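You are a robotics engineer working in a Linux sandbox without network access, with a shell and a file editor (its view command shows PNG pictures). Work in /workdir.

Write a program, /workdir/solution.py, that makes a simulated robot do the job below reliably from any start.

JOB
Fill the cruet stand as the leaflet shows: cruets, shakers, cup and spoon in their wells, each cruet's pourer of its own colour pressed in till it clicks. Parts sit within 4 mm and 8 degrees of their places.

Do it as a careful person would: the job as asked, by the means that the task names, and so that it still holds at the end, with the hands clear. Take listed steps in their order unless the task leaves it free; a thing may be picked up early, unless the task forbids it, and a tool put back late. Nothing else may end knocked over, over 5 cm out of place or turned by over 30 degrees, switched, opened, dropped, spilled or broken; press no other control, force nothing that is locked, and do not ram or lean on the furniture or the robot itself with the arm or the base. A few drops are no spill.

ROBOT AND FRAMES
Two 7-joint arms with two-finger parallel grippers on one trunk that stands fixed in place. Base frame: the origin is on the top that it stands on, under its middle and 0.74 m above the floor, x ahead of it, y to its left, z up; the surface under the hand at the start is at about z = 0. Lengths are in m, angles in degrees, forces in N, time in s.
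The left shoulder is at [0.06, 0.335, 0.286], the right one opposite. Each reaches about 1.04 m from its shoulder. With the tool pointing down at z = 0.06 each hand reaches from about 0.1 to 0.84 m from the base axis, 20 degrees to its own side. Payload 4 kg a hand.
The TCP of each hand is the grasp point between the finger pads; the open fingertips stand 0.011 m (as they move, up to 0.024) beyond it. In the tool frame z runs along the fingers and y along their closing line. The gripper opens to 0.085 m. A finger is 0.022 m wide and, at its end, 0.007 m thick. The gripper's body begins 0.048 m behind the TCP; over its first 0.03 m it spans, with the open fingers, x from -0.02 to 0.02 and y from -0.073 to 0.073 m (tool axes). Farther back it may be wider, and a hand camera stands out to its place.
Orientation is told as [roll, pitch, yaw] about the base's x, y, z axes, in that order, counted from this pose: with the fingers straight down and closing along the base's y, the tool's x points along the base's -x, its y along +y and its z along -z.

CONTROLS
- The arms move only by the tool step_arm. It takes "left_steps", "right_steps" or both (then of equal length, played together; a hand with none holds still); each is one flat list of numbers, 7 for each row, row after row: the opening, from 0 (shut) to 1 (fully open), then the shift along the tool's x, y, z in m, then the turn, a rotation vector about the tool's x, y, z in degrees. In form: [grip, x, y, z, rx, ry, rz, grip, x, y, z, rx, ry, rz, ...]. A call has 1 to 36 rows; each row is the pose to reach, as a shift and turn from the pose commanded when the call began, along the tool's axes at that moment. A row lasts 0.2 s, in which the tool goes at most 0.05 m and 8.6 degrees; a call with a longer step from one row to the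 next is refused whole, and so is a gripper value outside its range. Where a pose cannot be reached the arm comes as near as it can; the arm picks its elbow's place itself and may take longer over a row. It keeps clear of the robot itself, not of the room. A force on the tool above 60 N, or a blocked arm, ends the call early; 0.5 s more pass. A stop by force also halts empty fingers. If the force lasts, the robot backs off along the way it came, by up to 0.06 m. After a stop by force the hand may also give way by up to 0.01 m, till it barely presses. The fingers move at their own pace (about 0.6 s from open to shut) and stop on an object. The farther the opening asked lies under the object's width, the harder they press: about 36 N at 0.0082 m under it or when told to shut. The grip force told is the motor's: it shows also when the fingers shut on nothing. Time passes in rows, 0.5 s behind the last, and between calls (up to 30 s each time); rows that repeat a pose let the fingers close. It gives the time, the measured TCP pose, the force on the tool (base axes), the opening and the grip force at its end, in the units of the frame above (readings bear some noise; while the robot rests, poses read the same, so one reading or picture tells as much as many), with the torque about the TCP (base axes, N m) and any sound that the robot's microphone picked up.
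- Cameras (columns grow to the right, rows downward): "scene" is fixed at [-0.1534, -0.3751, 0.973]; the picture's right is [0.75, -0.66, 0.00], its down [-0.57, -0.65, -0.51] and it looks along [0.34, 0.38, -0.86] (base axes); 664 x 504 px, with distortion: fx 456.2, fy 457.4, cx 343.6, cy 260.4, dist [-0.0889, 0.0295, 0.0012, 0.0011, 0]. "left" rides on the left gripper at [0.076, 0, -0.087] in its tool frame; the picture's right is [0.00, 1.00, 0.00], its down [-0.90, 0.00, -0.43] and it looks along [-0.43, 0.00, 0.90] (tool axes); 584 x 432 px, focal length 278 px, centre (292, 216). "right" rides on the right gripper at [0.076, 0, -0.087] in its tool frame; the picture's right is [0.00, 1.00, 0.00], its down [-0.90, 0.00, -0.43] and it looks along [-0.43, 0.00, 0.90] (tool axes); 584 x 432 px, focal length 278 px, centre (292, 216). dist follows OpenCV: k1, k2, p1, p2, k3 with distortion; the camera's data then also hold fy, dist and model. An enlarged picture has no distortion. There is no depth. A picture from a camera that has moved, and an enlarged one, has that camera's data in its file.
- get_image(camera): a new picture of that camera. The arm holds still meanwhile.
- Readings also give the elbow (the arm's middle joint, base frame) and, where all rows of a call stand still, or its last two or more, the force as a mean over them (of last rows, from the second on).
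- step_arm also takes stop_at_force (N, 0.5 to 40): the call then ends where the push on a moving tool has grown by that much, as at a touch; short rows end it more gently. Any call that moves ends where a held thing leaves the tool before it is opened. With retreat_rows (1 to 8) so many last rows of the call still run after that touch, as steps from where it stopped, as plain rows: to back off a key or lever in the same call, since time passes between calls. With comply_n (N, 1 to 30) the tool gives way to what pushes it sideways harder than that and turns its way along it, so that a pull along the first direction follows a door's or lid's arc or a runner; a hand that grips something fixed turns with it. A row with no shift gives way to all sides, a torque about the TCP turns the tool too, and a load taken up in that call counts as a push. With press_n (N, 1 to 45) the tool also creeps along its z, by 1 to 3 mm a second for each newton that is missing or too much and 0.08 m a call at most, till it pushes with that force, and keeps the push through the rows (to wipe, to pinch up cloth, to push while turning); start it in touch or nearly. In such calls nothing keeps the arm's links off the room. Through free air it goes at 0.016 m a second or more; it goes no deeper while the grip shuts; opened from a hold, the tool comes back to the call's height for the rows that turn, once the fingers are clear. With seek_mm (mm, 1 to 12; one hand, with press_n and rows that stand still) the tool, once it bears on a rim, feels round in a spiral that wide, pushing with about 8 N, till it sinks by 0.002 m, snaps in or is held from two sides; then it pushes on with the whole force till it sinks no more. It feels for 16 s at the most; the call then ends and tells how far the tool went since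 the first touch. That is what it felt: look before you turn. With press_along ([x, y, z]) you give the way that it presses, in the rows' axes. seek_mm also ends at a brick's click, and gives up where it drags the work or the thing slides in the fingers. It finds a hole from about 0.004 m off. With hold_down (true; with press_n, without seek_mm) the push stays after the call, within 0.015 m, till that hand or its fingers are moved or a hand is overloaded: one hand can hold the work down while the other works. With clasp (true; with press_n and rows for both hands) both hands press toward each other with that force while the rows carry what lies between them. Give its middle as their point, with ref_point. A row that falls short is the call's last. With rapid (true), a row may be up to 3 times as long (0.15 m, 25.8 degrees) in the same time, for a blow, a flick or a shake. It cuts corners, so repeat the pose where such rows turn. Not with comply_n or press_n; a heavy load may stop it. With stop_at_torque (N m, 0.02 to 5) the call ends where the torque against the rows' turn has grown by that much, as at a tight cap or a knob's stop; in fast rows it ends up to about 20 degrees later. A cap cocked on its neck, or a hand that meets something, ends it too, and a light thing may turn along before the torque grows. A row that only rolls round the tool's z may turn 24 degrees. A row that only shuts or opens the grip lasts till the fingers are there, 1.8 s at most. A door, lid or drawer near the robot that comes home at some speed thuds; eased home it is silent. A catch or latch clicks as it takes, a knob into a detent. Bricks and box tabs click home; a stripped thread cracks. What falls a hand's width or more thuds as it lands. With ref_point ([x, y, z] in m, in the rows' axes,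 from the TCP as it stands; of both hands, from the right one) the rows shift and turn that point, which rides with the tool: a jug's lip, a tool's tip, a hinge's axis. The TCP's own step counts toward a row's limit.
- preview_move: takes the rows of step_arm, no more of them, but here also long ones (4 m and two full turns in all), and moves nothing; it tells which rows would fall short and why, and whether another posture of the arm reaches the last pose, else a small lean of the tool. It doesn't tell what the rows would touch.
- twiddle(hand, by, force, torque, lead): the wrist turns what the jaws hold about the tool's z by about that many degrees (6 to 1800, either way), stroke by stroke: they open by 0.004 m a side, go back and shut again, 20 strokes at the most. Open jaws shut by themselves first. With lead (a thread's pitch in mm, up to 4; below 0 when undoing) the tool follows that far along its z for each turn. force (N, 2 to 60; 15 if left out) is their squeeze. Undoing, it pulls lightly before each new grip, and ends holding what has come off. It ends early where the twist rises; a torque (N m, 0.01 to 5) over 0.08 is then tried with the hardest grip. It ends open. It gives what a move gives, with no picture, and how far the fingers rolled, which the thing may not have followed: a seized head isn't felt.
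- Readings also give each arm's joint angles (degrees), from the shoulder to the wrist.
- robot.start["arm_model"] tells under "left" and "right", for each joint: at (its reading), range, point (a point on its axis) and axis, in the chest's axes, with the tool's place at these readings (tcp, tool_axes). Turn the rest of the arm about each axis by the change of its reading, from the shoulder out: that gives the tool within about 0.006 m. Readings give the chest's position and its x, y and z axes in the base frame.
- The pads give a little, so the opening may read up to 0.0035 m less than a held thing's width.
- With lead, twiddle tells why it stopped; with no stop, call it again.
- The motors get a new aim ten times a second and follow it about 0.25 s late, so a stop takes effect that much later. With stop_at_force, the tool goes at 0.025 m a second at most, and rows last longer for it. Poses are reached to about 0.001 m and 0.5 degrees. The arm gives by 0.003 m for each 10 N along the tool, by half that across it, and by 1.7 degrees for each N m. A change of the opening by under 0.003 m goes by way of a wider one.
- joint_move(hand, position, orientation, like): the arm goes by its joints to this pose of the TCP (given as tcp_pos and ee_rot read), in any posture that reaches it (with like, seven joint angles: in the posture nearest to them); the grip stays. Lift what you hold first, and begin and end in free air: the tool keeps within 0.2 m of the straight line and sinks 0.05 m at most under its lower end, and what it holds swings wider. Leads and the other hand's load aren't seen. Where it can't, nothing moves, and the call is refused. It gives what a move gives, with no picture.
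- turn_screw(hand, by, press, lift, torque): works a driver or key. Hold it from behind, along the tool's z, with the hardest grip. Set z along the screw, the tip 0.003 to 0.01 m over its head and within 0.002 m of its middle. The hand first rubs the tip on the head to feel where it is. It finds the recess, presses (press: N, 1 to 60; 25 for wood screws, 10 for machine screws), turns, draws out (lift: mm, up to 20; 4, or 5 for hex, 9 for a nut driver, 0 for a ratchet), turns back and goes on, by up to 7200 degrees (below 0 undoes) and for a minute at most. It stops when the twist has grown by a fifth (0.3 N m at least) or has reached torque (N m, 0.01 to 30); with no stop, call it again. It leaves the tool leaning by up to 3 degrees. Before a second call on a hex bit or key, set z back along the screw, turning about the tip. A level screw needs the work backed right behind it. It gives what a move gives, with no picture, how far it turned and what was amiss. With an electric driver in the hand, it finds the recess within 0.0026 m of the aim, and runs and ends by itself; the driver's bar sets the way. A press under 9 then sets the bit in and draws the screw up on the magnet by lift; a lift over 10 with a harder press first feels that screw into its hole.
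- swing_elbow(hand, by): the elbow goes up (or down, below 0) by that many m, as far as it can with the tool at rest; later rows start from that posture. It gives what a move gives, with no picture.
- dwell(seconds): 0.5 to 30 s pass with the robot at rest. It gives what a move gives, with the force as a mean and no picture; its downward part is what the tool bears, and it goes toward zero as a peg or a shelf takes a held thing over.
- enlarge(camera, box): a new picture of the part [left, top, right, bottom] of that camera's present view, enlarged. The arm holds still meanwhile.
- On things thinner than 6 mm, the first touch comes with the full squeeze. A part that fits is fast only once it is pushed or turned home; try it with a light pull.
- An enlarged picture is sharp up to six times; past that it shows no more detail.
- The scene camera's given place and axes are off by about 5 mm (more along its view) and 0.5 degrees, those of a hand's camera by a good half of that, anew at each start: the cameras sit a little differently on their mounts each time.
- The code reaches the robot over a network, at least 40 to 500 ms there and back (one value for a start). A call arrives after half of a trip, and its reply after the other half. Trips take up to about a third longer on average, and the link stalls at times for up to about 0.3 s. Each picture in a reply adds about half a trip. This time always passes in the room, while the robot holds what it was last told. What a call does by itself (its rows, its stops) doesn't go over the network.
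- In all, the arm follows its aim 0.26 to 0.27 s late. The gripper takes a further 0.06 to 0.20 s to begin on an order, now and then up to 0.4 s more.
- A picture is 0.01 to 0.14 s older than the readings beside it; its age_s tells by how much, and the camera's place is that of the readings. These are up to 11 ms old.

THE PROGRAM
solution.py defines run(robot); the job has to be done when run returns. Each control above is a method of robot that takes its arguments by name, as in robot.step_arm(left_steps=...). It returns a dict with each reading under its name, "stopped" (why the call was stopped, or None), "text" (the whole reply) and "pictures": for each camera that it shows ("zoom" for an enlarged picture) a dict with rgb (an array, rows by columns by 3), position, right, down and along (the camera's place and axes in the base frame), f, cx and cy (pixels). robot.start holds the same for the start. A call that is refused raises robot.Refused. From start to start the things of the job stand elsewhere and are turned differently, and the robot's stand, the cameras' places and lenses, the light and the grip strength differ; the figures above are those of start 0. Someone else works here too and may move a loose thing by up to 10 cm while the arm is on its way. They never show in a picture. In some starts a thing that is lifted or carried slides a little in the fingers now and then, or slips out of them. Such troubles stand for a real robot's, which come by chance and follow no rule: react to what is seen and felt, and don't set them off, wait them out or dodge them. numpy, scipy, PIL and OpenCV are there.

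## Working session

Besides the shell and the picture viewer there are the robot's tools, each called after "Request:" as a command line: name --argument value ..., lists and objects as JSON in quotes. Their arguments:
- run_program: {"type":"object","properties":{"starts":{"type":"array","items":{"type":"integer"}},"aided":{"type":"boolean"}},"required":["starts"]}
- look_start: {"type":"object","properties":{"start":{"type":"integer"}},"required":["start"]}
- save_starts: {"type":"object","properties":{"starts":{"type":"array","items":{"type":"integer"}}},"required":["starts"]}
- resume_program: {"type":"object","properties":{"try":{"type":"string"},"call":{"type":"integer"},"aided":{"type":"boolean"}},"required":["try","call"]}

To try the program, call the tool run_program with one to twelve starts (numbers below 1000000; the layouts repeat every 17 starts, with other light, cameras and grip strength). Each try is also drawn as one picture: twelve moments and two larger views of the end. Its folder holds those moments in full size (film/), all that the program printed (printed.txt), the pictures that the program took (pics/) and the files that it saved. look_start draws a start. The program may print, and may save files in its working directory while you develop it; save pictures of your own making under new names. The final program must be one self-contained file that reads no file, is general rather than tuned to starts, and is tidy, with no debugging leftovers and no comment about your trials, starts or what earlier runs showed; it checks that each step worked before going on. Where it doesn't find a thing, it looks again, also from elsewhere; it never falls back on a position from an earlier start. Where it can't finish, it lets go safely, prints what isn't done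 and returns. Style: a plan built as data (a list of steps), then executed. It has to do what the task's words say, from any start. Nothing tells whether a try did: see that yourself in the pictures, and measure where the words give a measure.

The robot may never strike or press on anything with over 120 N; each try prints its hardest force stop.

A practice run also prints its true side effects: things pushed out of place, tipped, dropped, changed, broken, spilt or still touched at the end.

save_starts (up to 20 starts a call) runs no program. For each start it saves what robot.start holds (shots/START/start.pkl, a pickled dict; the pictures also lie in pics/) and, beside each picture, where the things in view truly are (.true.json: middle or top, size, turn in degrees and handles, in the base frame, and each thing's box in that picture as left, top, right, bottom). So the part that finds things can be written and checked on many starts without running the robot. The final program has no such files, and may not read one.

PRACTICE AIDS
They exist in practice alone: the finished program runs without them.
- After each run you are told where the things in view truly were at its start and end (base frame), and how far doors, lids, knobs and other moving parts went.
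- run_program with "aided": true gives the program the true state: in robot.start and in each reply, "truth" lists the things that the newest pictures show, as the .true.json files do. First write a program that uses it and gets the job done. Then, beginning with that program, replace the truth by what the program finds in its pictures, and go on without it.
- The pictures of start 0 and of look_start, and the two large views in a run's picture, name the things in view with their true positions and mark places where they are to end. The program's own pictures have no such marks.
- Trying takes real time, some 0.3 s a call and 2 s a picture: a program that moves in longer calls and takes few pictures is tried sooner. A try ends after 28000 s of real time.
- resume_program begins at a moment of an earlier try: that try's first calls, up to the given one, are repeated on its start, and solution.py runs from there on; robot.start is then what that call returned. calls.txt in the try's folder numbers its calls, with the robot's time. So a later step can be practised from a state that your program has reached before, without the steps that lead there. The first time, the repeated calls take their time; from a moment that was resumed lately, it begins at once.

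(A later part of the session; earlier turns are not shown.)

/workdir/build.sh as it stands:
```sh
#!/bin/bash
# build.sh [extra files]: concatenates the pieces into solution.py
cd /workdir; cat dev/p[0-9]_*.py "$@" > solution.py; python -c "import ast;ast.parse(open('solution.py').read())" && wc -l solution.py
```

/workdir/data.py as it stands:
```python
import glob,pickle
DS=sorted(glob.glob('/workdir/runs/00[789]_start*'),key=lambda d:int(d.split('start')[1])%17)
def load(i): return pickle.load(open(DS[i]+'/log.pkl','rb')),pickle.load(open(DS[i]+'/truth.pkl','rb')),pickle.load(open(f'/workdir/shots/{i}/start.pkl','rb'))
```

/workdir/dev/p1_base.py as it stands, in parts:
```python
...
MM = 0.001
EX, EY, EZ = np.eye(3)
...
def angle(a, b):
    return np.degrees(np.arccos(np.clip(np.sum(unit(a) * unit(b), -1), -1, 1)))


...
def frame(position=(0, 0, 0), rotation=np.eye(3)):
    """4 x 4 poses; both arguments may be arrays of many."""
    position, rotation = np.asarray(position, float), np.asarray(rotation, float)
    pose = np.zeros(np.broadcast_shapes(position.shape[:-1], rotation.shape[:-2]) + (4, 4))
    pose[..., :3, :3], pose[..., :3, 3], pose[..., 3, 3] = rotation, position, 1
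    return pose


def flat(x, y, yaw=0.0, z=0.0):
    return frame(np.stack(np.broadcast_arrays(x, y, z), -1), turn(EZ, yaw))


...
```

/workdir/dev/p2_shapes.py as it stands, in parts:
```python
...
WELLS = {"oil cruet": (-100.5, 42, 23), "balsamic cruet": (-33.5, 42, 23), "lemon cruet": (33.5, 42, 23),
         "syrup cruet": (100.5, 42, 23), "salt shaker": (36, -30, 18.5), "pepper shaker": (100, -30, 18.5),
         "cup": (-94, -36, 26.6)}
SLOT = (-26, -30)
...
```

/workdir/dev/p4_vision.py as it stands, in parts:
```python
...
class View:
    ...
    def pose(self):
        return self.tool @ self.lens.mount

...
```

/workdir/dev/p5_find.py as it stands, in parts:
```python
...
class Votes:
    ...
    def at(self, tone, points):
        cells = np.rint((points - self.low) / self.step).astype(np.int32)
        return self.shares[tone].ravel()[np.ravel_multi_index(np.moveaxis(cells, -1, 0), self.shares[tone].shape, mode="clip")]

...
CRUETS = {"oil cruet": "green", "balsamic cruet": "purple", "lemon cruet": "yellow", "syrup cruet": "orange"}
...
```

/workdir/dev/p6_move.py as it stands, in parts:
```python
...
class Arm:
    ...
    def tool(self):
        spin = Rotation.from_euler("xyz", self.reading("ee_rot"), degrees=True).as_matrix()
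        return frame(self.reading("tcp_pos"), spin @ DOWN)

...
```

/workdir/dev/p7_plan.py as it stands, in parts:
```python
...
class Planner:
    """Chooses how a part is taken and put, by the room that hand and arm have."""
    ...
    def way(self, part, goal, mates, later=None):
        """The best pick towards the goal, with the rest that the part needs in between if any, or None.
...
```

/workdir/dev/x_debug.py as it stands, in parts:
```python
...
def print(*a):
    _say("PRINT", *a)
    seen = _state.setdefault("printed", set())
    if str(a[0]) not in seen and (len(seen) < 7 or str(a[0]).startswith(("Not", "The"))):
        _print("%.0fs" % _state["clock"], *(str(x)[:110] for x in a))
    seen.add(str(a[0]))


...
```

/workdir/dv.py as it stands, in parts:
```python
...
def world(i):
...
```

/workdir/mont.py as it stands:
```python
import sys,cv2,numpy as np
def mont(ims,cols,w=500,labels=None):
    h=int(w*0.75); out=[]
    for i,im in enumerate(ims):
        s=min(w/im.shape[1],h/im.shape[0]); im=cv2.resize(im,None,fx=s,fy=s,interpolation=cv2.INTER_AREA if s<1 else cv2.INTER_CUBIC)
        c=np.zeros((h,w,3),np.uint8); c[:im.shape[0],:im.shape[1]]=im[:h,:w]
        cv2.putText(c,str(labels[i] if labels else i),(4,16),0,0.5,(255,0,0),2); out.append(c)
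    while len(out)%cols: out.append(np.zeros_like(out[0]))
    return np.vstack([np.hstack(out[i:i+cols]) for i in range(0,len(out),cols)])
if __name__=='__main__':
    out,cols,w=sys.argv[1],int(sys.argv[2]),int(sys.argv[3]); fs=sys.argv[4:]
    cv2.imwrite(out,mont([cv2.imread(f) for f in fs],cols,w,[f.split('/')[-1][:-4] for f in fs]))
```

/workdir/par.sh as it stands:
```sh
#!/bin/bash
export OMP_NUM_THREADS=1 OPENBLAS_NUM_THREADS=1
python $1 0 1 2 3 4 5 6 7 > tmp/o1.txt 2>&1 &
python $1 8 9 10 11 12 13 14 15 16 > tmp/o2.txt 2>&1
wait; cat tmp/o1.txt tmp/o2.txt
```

```bash
cd /workdir && cat dev/x_debug.py rp.py dv.py
```

```text
# ================================================================ development logging (not part of the final program)
import functools, pickle, time, traceback
_log = open("log.txt", "w", buffering=1)
_state = dict(clock=0, truth={}, stack=[], views=0, job=None)
_dump = open("views.pkl", "wb")
_TRUE = {"cup": "steel mixing cup", "spoon": "steel tablespoon", "stand": "cruet stand"}
np.set_printoptions(precision=1, suppress=True, linewidth=200)
_print = print


def _say(*a):
    _log.write("%6.1f %s%s\n" % (_state["clock"], " " * len(_state["stack"]), " ".join(str(x) for x in a)))


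def print(*a):
    _say("PRINT", *a)
    seen = _state.setdefault("printed", set())
    if str(a[0]) not in seen and (len(seen) < 7 or str(a[0]).startswith(("Not", "The"))):
        _print("%.0fs" % _state["clock"], *(str(x)[:110] for x in a))
    seen.add(str(a[0]))


def _err(thing):
    t = _state["truth"].get(_TRUE.get(thing.name, thing.name))
    if t is None or thing.pose is None:
        return ""
    tilt = angle(thing.pose[:3, 2], EZ)
    if thing.shape is SPOON:
        tilt = angle(-thing.pose[:3, 1], EZ)
    return " err%s tilt %.0f/%s yaw %.0f/%s" % ((thing.centre - t["centre"]) * 1e3, tilt, t["tilt"], heading(thing.pose), t["yaw"])


def _show(x):
    if isinstance(x, Thing):
        return x.name if x.pose is None else "%s@%s%s" % (x.name, np.round(x.centre * 1e3), _err(x))
    if isinstance(x, Pick):
        return "Pick(%s c%.1f slant%.0f w%.0f z%.0f rest%s)" % (x.arm.hand, x.cost, angle(x.grasp.tool[:3, 2], -EZ), x.grasp.width * 1e3, x.grasp.tool[2, 3] * 1e3, None if x.rest is None else np.round(x.rest[:3, 3] * 1e3))
    if isinstance(x, Place):
        return "Place(c%.1f %s yaw%.0f)" % (x.cost, np.round(x.goal[:3, 3] * 1e3), heading(x.goal))
    if isinstance(x, Arm):
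        return x.hand
    if isinstance(x, View):
        return "v%d" % x.number
    if isinstance(x, (list, tuple)):
        if len(x) > 4 and isinstance(x[0], (str, View)):
            return "[%s..%s]" % (_show(x[0]), _show(x[-1]))
        return "[" + ",".join(_show(y) for y in x) + "]"
    if isinstance(x, np.ndarray) and x.shape == (4, 4):
        return "P%s" % np.round(x[:3, 3] * 1e3)
    if isinstance(x, (float, np.floating)):
        return "%.2f" % x
    return str(x)[:40] if isinstance(x, (str, bool, np.bool_, int, type(None))) else "."


def _wrap(cls, name, enter=True, after=None):
    inner = getattr(cls, name)

    @functools.wraps(inner)
    def outer(self, *a, **k):
        if enter:
            _say(">", name, *map(_show, a))
        _state["stack"].append(name)
        t0 = time.process_time()
        try:
            r = inner(self, *a, **k)
        finally:
            _state["stack"].pop()
        more = after(self, r, *a) if after else ""
        if r is not None or more or not enter:
            _say("<", name, _show(a[0]) if a and not enter else "", "=", _show(r), more, "cpu%.0f" % (time.process_time() - t0))
        return r
    setattr(cls, name, outer)


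def _record(kind, **data):
    pickle.dump(dict(kind=kind, clock=_state["clock"], stack=list(_state["stack"]), **data), _dump)
    _dump.flush()


def _snapshot(job):
    return dict(things={n: t.pose for n, t in job.things.items()}, seated=set(job.seated), bounds=job.room.bounds.copy(),
                loads={a.hand: (a.load.name, a.load.pose) for a in job.arms if a.load is not None}, truth=dict(_state["truth"]),
                readings={k: v for k, v in job.arms[0].readings.items() if k.startswith(HANDS)})


class _Spy:
    def __init__(self, robot):
        self.robot, self.start, self.Refused = robot, robot.start, robot.Refused

    def __getattr__(self, name):
        def call(**k):
            try:
                r = getattr(self.robot, name)(**k)
            except self.Refused as e:
                _say("REFUSED", name, str(e)[:100], np.round(k.get("like", [])), "from", [np.round(a.posture) for a in _state["job"].arms if a.hand == k.get("hand")])
                raise
            _state["clock"] = r.get("clock", _state["clock"])
            _state["truth"].update({t["name"]: t for t in r.get("truth") or []})
            _state["calls"] = _state.get("calls", 0) + 1
            if name in ("get_image", "enlarge"):
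                _state["picture"] = r["pictures"]["zoom" if name == "enlarge" else k["camera"]]
            h = k.get("hand") or ("left" if "left_steps" in k else "right")
            opts = {a: b for a, b in k.items() if a in ("stop_at_force", "press_n", "seek_mm")}
            if opts or r.get("stopped") or r.get("heard"):
                _say("call", _state["calls"], name, opts, np.array(r[h + "_tcp_pos"]) * 1e3, "F", r[h + "_ft_force"], "w%.1f" % (r[h + "_width"] * 1e3),
                     "heard:%s" % r["heard"] if r.get("heard") else "", ("STOP " + ("touch" if "changed by as much" in r["stopped"] else r["stopped"][:160])) if r.get("stopped") else "")
            return r
        return call


_picture, _balance = Arm.picture, Lens.balance


def _picture2(self, *a, **k):
    view = _picture(self, *a, **k)
    view.number = _state["views"]
    _state["views"] += 1
    p = dict(_state["picture"])
    p["rgb"] = cv2.imencode(".png", np.asarray(p["rgb"], np.uint8))[1].tobytes()
    _record("view", number=view.number, picture=p, hand=self.hand, tool=view.tool, body=view.body, mount=self.lens.mount, stretch=self.lens.stretch,
            balance=getattr(self.lens, "balanced", None), call=_state["calls"], **_snapshot(_state["job"]))
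    return view


def _balance2(self, wood, doubt=1.0):
    self.balanced = wood, doubt
    _balance(self, wood, doubt)


Arm.picture, Lens.balance = _picture2, _balance2
_support, _polish, _find_part = support, polish, find_part


def support(thing, views, others):
    s = _support(thing, views, others)
    if _state["stack"] and _state["stack"][-1] in ("take", "sitting", "check_stand") and not _state.get("quiet"):
        _say("support", _show(thing), _show(views), "%.2f" % s)
    _state["best"] = max(_state.get("best", 0), s)
    return s


def _quiet(f):
    def g(*a, **k):
        outer, _state["quiet"] = _state.get("quiet"), True
        r = f(*a, **k)
        _state["quiet"] = outer
        if not outer:
            _say(f.__name__, _show(a[1]), _show(r))
        return r
    return g


polish, find_part, find_furniture, labelled = map(_quiet, (polish, find_part, find_furniture, labelled))
_measure = Job.measure_load


def _measure2(self, arm):
    before, _state["best"] = arm.held, 0
    _measure(self, arm)
    _say("load v%d best %.2f moved %s %.1fdeg w%.1f" % (_state["views"] - 1, _state["best"], (arm.held.centre - before.centre) * 1e3, apart(before.pose, arm.held.pose)[1], arm.width * 1e3), _show(arm.held))


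Job.measure_load = _measure2
for _n in ("survey", "make_room", "seat", "face_labels", "inspect", "finish", "bring", "take", "put", "lower", "let_go", "set_aside", "clear_round", "overview", "calibrate", "free_hands", "look"):
    _wrap(Job, _n)
for _n in ("sitting", "check_stand", "choose_place", "measure_load", "refresh"):
    _wrap(Job, _n, False)
_wrap(Job, "search", True, lambda s, r, names, v: "\n        ".join([""] + [_show(s.things[n]) if n in s.things else n + " MISSING" for n in names]))
_wrap(Job, "read_labels", True, lambda s, r, *a: " ".join("%s %.1f/%.0f" % (n[:3], e, wrap(_state["truth"][n]["yaw"] - _state["truth"]["cruet stand"]["yaw"]) if _state["truth"] else 0) for n, e in s.label_errors.items()))
_wrap(Planner, "way", False)
_run, _init = run, Job.__init__


def _init2(self, robot):
    _init(self, robot)
    _state["job"] = self


Job.__init__ = _init2


def run(robot):
    try:
        _run(_Spy(robot))
    except Exception:
        _log.write(traceback.format_exc())
        _print(traceback.format_exc()[-500:])
    job, T = _state["job"], _state["truth"]
    _record("end", **_snapshot(job))
    if "cruet stand" in T:
        stand, bad = flat(*T["cruet stand"]["centre"][:2], T["cruet stand"]["yaw"]), []
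        things = {"stand": job.furniture[0].at(stand)}
        for n in ORDER:
            things[n] = job.parts[n].at(job.seat_of(n, things)[0])
            t = T.get(_TRUE.get(n, n))
            if t:
                e, yaw = norm(things[n].centre - t["centre"]) * 1e3, wrap(t["yaw"] - T["cruet stand"]["yaw"])
                _say("FINAL", n, "%.1f" % e, t["tilt"], yaw)
                if e > 3 or n in CRUETS and abs(yaw) > 5 or n != "spoon" and t["tilt"] > 4:
                    bad.append("%s %.0fmm t%s y%.0f" % (n, e, t["tilt"], yaw))
        _print("truth:", bad or "all good", "cpu %.0f views %d" % (time.process_time(), _state["views"]))
"""replay helper: R=Run('015_start0'); R.view(n); R.job(n)"""
from dv import *
class Run:
    def __init__(s,name):
        s.dir='/workdir/runs/'+name; s.recs=[]; f=open(s.dir+'/views.pkl','rb')
        while True:
            try: s.recs.append(pickle.load(f))
            except Exception: break
        s.layout=int(name.split('start')[1].split('_')[0])%17; s.lenses={}; s.S=pickle.load(open(f'/workdir/shots/{s.layout}/start.pkl','rb'))
    def lens(s,r):
        key=(r['hand'],r['mount'].tobytes(),r['balance'] and r['balance'][1])
        if key not in s.lenses:
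            l=Lens(s.S['pictures'][r['hand']],np.eye(4)); l.mount,l.stretch=r['mount'],r['stretch']
            if r['balance']: l.balance(*r['balance'])
            s.lenses[key]=l
        return s.lenses[key]
    def view(s,n,final=True):
        r=s.recs[n]; p=dict(r['picture']); p['rgb']=cv2.imdecode(np.frombuffer(p['rgb'],np.uint8),1)
        lr=[x for x in s.recs if x.get('hand')==r['hand']][-1] if final else r
        v=View(p,s.lens(lr),r['tool'],r['body']); v.raw=p['rgb']; v.number=n; v.hand=r['hand']; return v
    def job(s,n):
        r=s.recs[n]; j=Job(Fake(s.S)); j.arms[0].readings.update(r['readings']); j.room.bounds=r['bounds'].copy(); j.room.unseen_height=0
        al={t.name:t for t in j.furniture}|j.parts
        j.things.update({k:al[k].at(p) for k,p in r['things'].items()}); j.seated=set(r['seated'])
        for a in j.arms:
            ls=[x for x in s.recs if x.get('hand')==a.hand]
            if ls: a.lens=s.lens(ls[-1])
            if a.hand in r['loads']: a.load=al[r['loads'][a.hand][0]].at(r['loads'][a.hand][1])
        return j
    def show(s,ns,z=1.0,cols=3,w=600,out='/workdir/tmp/m.png',extra=lambda n:[],mask=False,marks=True):
        ims=[]
        for n in ns:
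            j=s.job(min(n+1,len(s.recs)-1)) ; j0=s.job(n); v=s.view(n)
            th=list(j0.things.values())+[a.held for a in j0.arms if a.load is not None]
            ims.append(draw(v,(th if marks else [])+extra(n),2,mask,others=th))
        cv2.imwrite(out,mont(ims,cols,w,['v%d %.0fs %s'%(n,s.recs[n]['clock'],'/'.join(s.recs[n]['stack'][-2:])) for n in ns]))
if __name__=='__main__':
    Run(sys.argv[1]).show([int(a) for a in sys.argv[2:] if a!='-'],cols=3 if len(sys.argv)>4 else 2,marks='-' not in sys.argv)
"""dev helpers"""
import sys,glob,pickle,time
for f in sorted(glob.glob('/workdir/dev/p[0-9]_*.py')): exec(compile(open(f).read(),f,'exec'))
from data import load
from mont import mont
np.set_printoptions(precision=2,suppress=True,linewidth=160)
NAMES={'cup':'steel mixing cup','spoon':'steel tablespoon','stand':'cruet stand'}
def mkviews(L,S):
    K={h:Kinematics(S,h) for h in HANDS}; lens={}; V=[]
    for P in L:
        h=P['hand']; tool=frame(*P['tcp'])
        if h not in lens: lens[h]=Lens(P,tool)
        o=other(h)
        body=np.vstack([TRUNK,placed(tool,np.vstack([finger_capsules(P['width']),PALM])),K[h].capsules(P['q'][h])[:3],K[o].capsules(P['q'][o]),placed(K[o].forward(P['q'][o])[2],np.vstack([finger_capsules(0.085),PALM,CAMERA_BODY]))])
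        v=View(P,lens[h],tool,body); v.tag=P['tag']; v.hand=h; v.raw=P['rgb']; V.append(v)
    return V,lens
def draw(v,things,z=2,mask=False,crop=None,others=()):
    im=cv2.resize(np.ascontiguousarray(v.raw[...,::-1]),None,fx=z,fy=z,interpolation=cv2.INTER_CUBIC)
    if mask:
        m=cv2.resize(v.open,None,fx=z,fy=z,interpolation=cv2.INTER_NEAREST)==0; im[m]=im[m]*0.7+np.array([70,20,0])
    for t in things:
        if t.pose is None: continue
        for p in v.outline(t,[o for o in others if o.name!=t.name and o.pose is not None])[1]: cv2.circle(im,tuple(np.round(((p+0.5)*z-0.5)*16).astype(int)),18,(255,0,0) if 'stand' not in t.name else (255,255,0),-1,cv2.LINE_AA,4)
    if crop is not None:
        c=(v.project(crop.centre[None])[0]+0.5)*z; r=crop.shape.reach*1.15*v.f/local(v.pose,crop.centre)[2]*z
        im=cv2.getRectSubPix(im,(int(r*2.66),int(r*2)),(float(c[0]),float(c[1])))
    return im
def getviews(i):
    L,T,S=load(i); V,lens=mkviews(L,S); sp,c=pickle.load(open('/workdir/tmp/calib.pkl','rb'))[i]
    for h in lens: lens[h].mount,lens[h].stretch=c[h]
    for v in V: v.mask()
    st=all_things()[0][0].at(sp); P=carry(sp,grid(np.linspace(-130,130,40),[-70,-12,-8,72],[38.5])*MM)
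    for h in lens: lens[h].balance(np.median(np.vstack([colour(sample(v.rgb,v.project(P))[v.sees(P)]) for v in V if v.hand==h and v.tag in('survey','stand')]),0))
    return V,T,st,S
def truthpose(t,length,sign=1):
    yaw,tilt=t['yaw'],t['tilt']
    R=turn(EZ,yaw)@turn(EX,tilt*sign) if tilt else turn(EZ,yaw)
    return frame(np.array(t['centre'])-R[:,2]*length/2,R)
PARTS={'oil cruet':(CRUET,'green'),'balsamic cruet':(CRUET,'purple'),'lemon cruet':(CRUET,'yellow'),'syrup cruet':(CRUET,'orange'),
 'green pourer':(POURER,'green'),'purple pourer':(POURER,'purple'),'yellow pourer':(POURER,'yellow'),'orange pourer':(POURER,'orange'),
 'salt shaker':(SHAKER,'white'),'pepper shaker':(SHAKER,'black'),'cup':(CUP,'steel'),'spoon':(SPOON,'steel')}
def edgescore(t,views,others=()):
    s=[]
    for v in views:
        pl,px,n,den=v.outline(t,others)
        if len(pl): m,c=v.edge_near(px,n,np.full(len(px),2.0)); s.append(c*np.exp(-(m/1.0)**2))
    return np.concatenate(s).mean() if s else 0
def scene(i):
    V,T,st,S=getviews(i); furn,parts=all_things()
    F=[st]+[f.at(flat(*T[f.name]['centre'][:2],T[f.name]['yaw'])) for f in furn[1:]]
    return V,T,F,parts,S
POSES=pickle.load(open('/workdir/tmp/poses.pkl','rb'))
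def perr(part,pose,tp):
    a,b=part.at(pose),part.at(tp)
    return norm(a.centre-b.centre)*1e3, angle(pose[:3,2],tp[:3,2]), (angle(pose[:3,1],tp[:3,1]) if part.shape is SPOON else 0)
class Fake:
    class Refused(Exception): pass
    def __init__(s,S): s.start=S
def world(i):
    L,T,S=load(i); furn,parts=all_things(); sp=pickle.load(open('/workdir/tmp/calib.pkl','rb'))[i][0]
    room=Room(); room.unseen_height=0
    for t in [furn[0].at(sp)]+[f.at(flat(*T[f.name]['centre'][:2],T[f.name]['yaw'])) for f in furn[1:]]+[p.at(POSES[i][p.name]) for p in parts]: room.things[t.name]=t
    wall=[-.554,-.704,-.452,-.602,-.554,-.554,-.554,-.656,-.755,-.605,-.554,-.653,-.653,-.656,-.503,-.455,-.653][i]
    room.bounds=np.array([[0,wall],[room.things['leaflet'].skin[:,0].max(),wall+1.21]])
    R=dict(S); arms=[Arm(Fake(S),h,R,room) for h in HANDS]; arms[0].partner,arms[1].partner=arms[1],arms[0]
    for a in arms: a.parked_body=a.body()
    for a,p in zip(arms,((0.40,0.40,0.56),(0.40,-0.32,0.56))):
        tool=frame(p,turn(EY,-25)@turn(EZ,180)@DOWN); a.parking=tool,a.posture_for([tool],[])[1]; a.parked_body=a.body(a.parking[1]); setq(a,a.parking[1])
    return room,arms,parts
def setq(a,q):
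    t=a.kinematics.forward(q)[2]; a.readings[a.hand+'_joint angles']=q; a.readings[a.hand+'_tcp_pos']=t[:3,3]; a.readings[a.hand+'_ee_rot']=Rotation.from_matrix(t[:3,:3]@DOWN).as_euler('xyz',degrees=True)
```

```bash
cd /workdir && cat > t23.py <<'EOF'
from dv import *
lay=[int(a) for a in sys.argv[1:]] or range(17)
def seat(room,n):
    st=room.things['stand'].pose
    if n in WELLS: return st@flat(WELLS[n][0]*MM,WELLS[n][1]*MM,0,14*MM),['stand']
    if n=='spoon': return st@flat(SLOT[0]*MM,SLOT[1]*MM,0,14*MM),['stand']
    c=[k for k,v in CRUETS.items() if n.startswith(v)][0]
    return room.things[c].pose@frame(EZ*0.104),[c]
def desc(p): return '%s%.0f/%.0f c%.0f%s'%(p.arm.hand[0],angle(p.grasp.tool[:3,2],-EZ),p.grasp.width*1e3,p.cost,'' if p.rest is None else ' VIA')
for i in lay:
    room,arms,parts=world(i); pl=Planner(room,arms); out=[]; t0=time.time()
    for p in parts:
        part=room.things[p.name]; goal,mates=seat(room,p.name); t1=time.time()
        b=pl.way(part,goal,mates)
        s=p.name[:3]+('_' if part.pose[2,2]<0.9 else '')+' '+(desc(b) if b else '**FAIL')
        if time.time()-t1>4: s+=' (%.0fs)'%(time.time()-t1)
        if not b or b.cost>7 or b.rest is not None: out.append(s)
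        room.things[p.name]=part.at(goal)
    print(i,'%.0fs'%(time.time()-t0),' | '.join(out),flush=True)
EOF
timeout 550 ./par.sh t23.py
```

```text
0 6s spo_ r90/45 c10
1 12s bal_ l45/44 c8 | lem_ r60/44 c7 | yel_ r90/27 c13 VIA | spo_ r90/14 c12 VIA (6s)
2 6s gre_ l90/27 c11 VIA | pep_ l110/35 c13 VIA | spo_ l60/45 c10
3 9s yel_ r90/27 c10 VIA | cup_ r75/58 c8 | spo_ r90/14 c17 VIA
4 11s bal_ l125/44 c12 VIA | gre_ r60/27 c12 | sal_ l90/35 c7 VIA | spo_ l90/14 c10 VIA (5s)
5 5s pep_ l45/35 c8 | spo_ r30/45 c9
6 7s oil_ l60/44 c8 | bal_ l90/44 c10 VIA | pur_ r90/27 c14 | sal_ l30/35 c9 | spo_ l75/14 c14 VIA
7 8s bal_ l90/44 c11 VIA | pep_ r30/35 c8 | spo_ r90/14 c14 VIA
8 6s spo_ r45/45 c8
9 5s pur_ r60/27 c7 | ora_ r90/27 c9 | pep_ l75/35 c8
10 14s spo_ r75/14 c13 VIA (9s)
11 11s lem_ l45/44 c7 | sal_ r110/35 c9 VIA | spo_ l90/14 c11 VIA (6s)
12 10s oil_ l90/44 c11 VIA | lem l0/26 c40 VIA (5s) | spo_ **FAIL
13 9s lem_ l90/44 c13 VIA | spo_ r75/45 c16 VIA
14 6s lem_ l60/44 c8 | sal_ l135/35 c12 VIA | spo_ r75/45 c12
15 6s spo_ l45/14 c8
16 13s lem_ l45/44 c8 | gre_ l90/27 c12 | pur_ l90/27 c10 | spo_ r75/14 c8 VIA (7s)
```

```bash
cd /workdir && ./build.sh dev/x_debug.py
```

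```text
2050 solution.py
```

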